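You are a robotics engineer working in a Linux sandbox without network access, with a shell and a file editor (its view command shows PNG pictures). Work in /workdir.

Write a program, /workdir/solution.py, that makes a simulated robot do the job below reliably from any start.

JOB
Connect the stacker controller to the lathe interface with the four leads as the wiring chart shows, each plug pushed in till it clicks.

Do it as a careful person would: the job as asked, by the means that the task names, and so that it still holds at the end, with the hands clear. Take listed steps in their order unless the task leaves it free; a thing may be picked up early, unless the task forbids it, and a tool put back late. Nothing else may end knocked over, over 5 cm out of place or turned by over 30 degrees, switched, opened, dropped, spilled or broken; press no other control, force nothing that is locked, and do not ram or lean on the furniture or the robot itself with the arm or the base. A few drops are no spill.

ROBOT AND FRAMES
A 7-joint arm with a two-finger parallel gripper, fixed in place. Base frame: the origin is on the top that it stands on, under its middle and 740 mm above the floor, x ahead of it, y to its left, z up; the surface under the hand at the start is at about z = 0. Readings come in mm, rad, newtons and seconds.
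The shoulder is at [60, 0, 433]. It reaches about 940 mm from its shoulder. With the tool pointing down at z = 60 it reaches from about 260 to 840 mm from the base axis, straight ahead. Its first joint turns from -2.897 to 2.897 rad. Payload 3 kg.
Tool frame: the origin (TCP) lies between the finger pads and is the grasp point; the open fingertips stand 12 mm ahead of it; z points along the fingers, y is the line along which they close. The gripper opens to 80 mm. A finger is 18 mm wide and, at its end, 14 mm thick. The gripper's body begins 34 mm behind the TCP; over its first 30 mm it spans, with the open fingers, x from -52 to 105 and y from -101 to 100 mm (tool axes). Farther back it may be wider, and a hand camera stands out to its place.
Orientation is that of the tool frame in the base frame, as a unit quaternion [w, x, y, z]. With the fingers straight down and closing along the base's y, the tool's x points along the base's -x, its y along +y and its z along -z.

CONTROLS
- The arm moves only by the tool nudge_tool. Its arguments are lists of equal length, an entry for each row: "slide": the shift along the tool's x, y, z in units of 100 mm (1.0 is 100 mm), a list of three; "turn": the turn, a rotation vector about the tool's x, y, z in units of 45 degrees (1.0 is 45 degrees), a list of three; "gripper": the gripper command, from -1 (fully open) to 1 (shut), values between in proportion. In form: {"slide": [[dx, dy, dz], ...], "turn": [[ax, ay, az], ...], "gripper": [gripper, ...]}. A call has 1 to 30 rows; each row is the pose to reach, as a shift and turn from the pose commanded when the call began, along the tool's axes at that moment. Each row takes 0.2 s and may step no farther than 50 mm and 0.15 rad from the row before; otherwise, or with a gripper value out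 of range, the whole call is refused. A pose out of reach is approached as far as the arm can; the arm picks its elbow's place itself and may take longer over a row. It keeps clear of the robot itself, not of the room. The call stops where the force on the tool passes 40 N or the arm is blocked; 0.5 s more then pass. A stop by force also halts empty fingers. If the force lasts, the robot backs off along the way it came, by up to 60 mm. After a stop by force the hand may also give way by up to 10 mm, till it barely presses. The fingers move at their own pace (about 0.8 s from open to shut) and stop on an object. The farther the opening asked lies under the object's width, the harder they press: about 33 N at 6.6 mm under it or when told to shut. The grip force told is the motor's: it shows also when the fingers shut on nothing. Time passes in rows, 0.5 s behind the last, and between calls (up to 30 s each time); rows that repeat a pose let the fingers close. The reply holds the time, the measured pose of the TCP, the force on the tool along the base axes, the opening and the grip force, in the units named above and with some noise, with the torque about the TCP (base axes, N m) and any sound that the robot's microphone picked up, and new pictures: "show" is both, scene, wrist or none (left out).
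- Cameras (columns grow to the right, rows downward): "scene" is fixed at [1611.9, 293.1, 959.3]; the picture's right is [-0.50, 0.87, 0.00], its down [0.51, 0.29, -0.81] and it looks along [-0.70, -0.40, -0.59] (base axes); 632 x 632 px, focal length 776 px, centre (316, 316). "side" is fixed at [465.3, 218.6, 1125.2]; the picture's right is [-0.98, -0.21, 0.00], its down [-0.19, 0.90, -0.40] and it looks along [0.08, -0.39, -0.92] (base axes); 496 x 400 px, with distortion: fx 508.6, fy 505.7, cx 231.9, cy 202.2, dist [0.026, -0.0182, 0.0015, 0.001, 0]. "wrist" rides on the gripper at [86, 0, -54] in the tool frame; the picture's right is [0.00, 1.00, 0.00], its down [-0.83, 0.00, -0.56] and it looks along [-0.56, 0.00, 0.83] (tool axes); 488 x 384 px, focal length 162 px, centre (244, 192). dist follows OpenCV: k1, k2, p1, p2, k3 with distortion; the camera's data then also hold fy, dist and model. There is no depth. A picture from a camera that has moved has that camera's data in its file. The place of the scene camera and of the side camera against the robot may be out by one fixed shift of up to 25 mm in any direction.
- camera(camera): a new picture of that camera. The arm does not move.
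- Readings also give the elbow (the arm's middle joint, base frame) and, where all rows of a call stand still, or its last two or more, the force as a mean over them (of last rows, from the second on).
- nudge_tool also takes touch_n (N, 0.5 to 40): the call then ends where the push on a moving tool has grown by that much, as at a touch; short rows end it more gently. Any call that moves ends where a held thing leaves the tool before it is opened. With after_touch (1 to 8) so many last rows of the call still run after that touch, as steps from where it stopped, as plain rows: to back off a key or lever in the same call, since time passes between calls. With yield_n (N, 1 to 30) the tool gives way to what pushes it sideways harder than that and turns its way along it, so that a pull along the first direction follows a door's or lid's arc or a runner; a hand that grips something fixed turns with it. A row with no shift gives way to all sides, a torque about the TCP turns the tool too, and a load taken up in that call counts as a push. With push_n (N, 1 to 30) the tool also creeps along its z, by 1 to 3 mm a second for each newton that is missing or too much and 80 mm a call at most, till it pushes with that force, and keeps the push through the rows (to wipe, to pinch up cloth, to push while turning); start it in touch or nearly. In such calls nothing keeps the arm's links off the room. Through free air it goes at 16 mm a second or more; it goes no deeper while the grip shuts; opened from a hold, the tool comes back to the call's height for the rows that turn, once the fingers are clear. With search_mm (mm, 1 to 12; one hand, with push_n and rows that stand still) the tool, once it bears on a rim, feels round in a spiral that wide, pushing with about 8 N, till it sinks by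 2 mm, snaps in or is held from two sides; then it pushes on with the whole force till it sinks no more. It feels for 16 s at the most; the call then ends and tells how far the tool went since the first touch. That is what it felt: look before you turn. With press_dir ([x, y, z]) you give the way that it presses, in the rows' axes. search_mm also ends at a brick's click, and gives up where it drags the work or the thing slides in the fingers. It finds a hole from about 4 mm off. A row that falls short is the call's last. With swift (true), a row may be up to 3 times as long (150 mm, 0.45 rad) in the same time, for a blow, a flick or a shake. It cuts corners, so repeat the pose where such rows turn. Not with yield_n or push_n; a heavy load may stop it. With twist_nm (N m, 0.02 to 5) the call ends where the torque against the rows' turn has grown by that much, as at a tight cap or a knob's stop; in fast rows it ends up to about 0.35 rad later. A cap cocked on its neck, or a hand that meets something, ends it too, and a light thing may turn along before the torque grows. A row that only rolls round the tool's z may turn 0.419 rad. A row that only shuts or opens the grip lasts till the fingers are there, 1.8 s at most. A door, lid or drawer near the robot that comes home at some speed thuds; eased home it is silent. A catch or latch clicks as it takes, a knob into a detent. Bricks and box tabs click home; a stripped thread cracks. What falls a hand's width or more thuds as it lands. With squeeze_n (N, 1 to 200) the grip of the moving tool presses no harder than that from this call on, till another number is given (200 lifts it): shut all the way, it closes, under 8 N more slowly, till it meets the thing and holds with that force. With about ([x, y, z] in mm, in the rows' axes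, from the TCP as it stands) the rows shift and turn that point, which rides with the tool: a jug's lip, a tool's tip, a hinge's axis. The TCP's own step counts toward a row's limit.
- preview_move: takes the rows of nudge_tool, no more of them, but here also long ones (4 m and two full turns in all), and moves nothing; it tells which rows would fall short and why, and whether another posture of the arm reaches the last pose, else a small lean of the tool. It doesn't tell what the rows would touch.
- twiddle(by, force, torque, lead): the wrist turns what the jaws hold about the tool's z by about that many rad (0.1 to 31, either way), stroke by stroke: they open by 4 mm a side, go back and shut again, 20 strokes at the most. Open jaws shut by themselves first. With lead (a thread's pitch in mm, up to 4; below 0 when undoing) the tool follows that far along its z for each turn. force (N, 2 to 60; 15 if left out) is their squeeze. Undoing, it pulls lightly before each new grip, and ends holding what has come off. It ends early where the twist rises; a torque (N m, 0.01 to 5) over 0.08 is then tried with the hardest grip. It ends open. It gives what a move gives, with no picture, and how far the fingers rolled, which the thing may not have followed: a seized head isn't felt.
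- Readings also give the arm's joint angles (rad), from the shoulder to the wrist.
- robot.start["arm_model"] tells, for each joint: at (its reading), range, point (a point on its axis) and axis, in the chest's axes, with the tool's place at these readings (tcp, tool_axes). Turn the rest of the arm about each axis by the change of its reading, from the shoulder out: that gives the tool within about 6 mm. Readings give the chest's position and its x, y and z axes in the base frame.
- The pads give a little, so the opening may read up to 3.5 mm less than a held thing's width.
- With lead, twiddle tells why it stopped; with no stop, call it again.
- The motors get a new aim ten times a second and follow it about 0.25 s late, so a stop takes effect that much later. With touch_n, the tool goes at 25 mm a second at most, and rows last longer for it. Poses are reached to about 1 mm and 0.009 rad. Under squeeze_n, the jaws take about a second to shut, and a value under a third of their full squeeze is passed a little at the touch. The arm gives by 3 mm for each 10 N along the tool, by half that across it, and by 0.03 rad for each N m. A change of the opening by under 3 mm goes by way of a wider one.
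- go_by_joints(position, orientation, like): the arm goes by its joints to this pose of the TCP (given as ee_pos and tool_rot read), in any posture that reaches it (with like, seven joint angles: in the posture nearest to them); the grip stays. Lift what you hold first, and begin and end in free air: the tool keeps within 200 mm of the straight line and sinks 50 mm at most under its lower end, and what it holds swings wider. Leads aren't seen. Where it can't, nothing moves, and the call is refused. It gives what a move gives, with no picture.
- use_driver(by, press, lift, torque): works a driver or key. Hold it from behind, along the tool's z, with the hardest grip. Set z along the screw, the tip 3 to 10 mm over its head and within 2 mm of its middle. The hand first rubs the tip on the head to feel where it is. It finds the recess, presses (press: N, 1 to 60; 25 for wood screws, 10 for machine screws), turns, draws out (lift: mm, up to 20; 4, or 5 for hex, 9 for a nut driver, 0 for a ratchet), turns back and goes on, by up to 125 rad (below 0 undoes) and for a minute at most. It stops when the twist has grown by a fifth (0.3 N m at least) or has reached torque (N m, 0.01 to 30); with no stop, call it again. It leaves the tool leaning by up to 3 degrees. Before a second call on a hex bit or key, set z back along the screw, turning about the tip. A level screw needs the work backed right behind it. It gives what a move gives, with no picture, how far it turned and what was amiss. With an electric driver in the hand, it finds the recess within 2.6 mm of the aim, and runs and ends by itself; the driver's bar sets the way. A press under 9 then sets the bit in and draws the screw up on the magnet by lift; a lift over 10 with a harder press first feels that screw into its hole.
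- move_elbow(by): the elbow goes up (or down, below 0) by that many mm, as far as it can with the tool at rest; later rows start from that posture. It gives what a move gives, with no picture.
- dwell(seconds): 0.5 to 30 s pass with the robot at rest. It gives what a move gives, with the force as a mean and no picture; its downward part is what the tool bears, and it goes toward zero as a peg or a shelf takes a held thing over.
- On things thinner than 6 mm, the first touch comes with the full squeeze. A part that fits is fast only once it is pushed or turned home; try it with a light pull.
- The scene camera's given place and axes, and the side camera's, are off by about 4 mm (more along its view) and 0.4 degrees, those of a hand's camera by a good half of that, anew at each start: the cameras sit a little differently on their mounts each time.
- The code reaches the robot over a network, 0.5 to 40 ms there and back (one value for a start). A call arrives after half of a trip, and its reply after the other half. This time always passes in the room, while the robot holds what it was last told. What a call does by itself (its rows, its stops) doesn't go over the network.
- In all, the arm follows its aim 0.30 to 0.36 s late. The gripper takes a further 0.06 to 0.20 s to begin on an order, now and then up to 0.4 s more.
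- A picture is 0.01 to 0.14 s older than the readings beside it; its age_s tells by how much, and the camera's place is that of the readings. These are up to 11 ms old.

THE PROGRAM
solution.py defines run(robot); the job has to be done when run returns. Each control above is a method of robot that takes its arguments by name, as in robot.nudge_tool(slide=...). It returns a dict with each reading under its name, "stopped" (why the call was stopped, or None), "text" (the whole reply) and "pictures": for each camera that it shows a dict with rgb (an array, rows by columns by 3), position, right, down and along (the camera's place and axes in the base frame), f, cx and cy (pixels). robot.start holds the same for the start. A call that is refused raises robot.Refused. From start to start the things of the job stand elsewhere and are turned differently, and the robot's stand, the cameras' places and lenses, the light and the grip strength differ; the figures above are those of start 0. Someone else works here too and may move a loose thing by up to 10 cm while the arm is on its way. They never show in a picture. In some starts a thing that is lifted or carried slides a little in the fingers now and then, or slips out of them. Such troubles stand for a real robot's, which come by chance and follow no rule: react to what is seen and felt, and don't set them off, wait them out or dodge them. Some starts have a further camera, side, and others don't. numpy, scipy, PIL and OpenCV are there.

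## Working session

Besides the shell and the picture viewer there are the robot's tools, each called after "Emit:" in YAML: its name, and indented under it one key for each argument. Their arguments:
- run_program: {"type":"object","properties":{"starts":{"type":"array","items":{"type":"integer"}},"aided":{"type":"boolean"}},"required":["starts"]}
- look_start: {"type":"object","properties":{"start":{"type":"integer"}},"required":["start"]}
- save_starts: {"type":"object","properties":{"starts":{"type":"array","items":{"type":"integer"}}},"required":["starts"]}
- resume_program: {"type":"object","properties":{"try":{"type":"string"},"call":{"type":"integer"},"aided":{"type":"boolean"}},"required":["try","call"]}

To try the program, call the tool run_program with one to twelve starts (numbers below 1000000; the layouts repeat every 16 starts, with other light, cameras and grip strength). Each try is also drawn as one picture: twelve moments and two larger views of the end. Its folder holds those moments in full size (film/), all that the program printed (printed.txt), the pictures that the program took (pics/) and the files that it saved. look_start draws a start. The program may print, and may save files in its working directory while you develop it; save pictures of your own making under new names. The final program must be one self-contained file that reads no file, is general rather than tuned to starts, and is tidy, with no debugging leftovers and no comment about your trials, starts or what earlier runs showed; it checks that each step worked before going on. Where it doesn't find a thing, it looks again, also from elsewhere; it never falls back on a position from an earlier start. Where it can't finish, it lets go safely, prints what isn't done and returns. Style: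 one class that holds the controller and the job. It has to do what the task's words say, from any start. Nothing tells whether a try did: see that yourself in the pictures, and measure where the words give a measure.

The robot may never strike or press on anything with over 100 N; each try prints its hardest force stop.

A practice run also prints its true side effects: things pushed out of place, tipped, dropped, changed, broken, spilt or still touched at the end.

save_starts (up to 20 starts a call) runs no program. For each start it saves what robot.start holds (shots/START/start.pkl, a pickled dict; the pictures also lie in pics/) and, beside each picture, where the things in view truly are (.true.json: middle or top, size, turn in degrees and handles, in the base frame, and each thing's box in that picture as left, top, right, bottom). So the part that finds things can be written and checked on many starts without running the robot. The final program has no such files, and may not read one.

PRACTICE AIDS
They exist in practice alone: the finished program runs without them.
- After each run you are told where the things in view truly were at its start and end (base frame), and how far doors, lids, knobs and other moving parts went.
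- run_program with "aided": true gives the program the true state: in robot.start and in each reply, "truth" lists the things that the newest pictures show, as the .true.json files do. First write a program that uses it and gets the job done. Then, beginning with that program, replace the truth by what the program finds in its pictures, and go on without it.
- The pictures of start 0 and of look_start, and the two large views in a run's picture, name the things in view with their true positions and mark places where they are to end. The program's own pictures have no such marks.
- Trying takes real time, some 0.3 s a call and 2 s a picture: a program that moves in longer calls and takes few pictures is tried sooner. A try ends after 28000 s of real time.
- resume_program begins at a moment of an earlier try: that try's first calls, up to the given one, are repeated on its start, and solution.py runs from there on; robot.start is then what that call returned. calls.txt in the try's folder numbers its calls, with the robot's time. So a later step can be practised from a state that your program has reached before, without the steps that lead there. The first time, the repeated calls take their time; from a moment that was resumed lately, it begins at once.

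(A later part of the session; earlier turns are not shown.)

```bash
cd /workdir; cmp solution.py runs/064_start184/solution.py && cmp solution.py runs/063_start158/solution.py && echo same-as-tested; grep -nE "open\(|pickle|truth|LOG\(|Spy" solution.py; grep -c "^class " solution.py; cat runs/06[34]_*/printed.txt | sort | uniq -c; grep -l slipped runs/06[34]_*/printed.txt | wc -l; for f in runs/06[34]_*/printed.txt; do grep "Trying" $f | grep -qv slipped && echo $f; done | wc -l
```

```text
same-as-tested
2
     24 All four leads are connected as the chart shows.
      1 Trying again: the fingers did not get hold of the green lead.
      1 Trying again: the fingers did not get hold of the red lead.
      9 Trying again: the fingers landed on something.
      8 Trying again: the lead slipped out of the fingers.
      1 Trying again: the red plug does not sit right in the fingers.
      1 Trying again: the yellow plug is not where it was seen.
      1 Trying again: there is no room for the fingers at the yellow lead.
6
9
```

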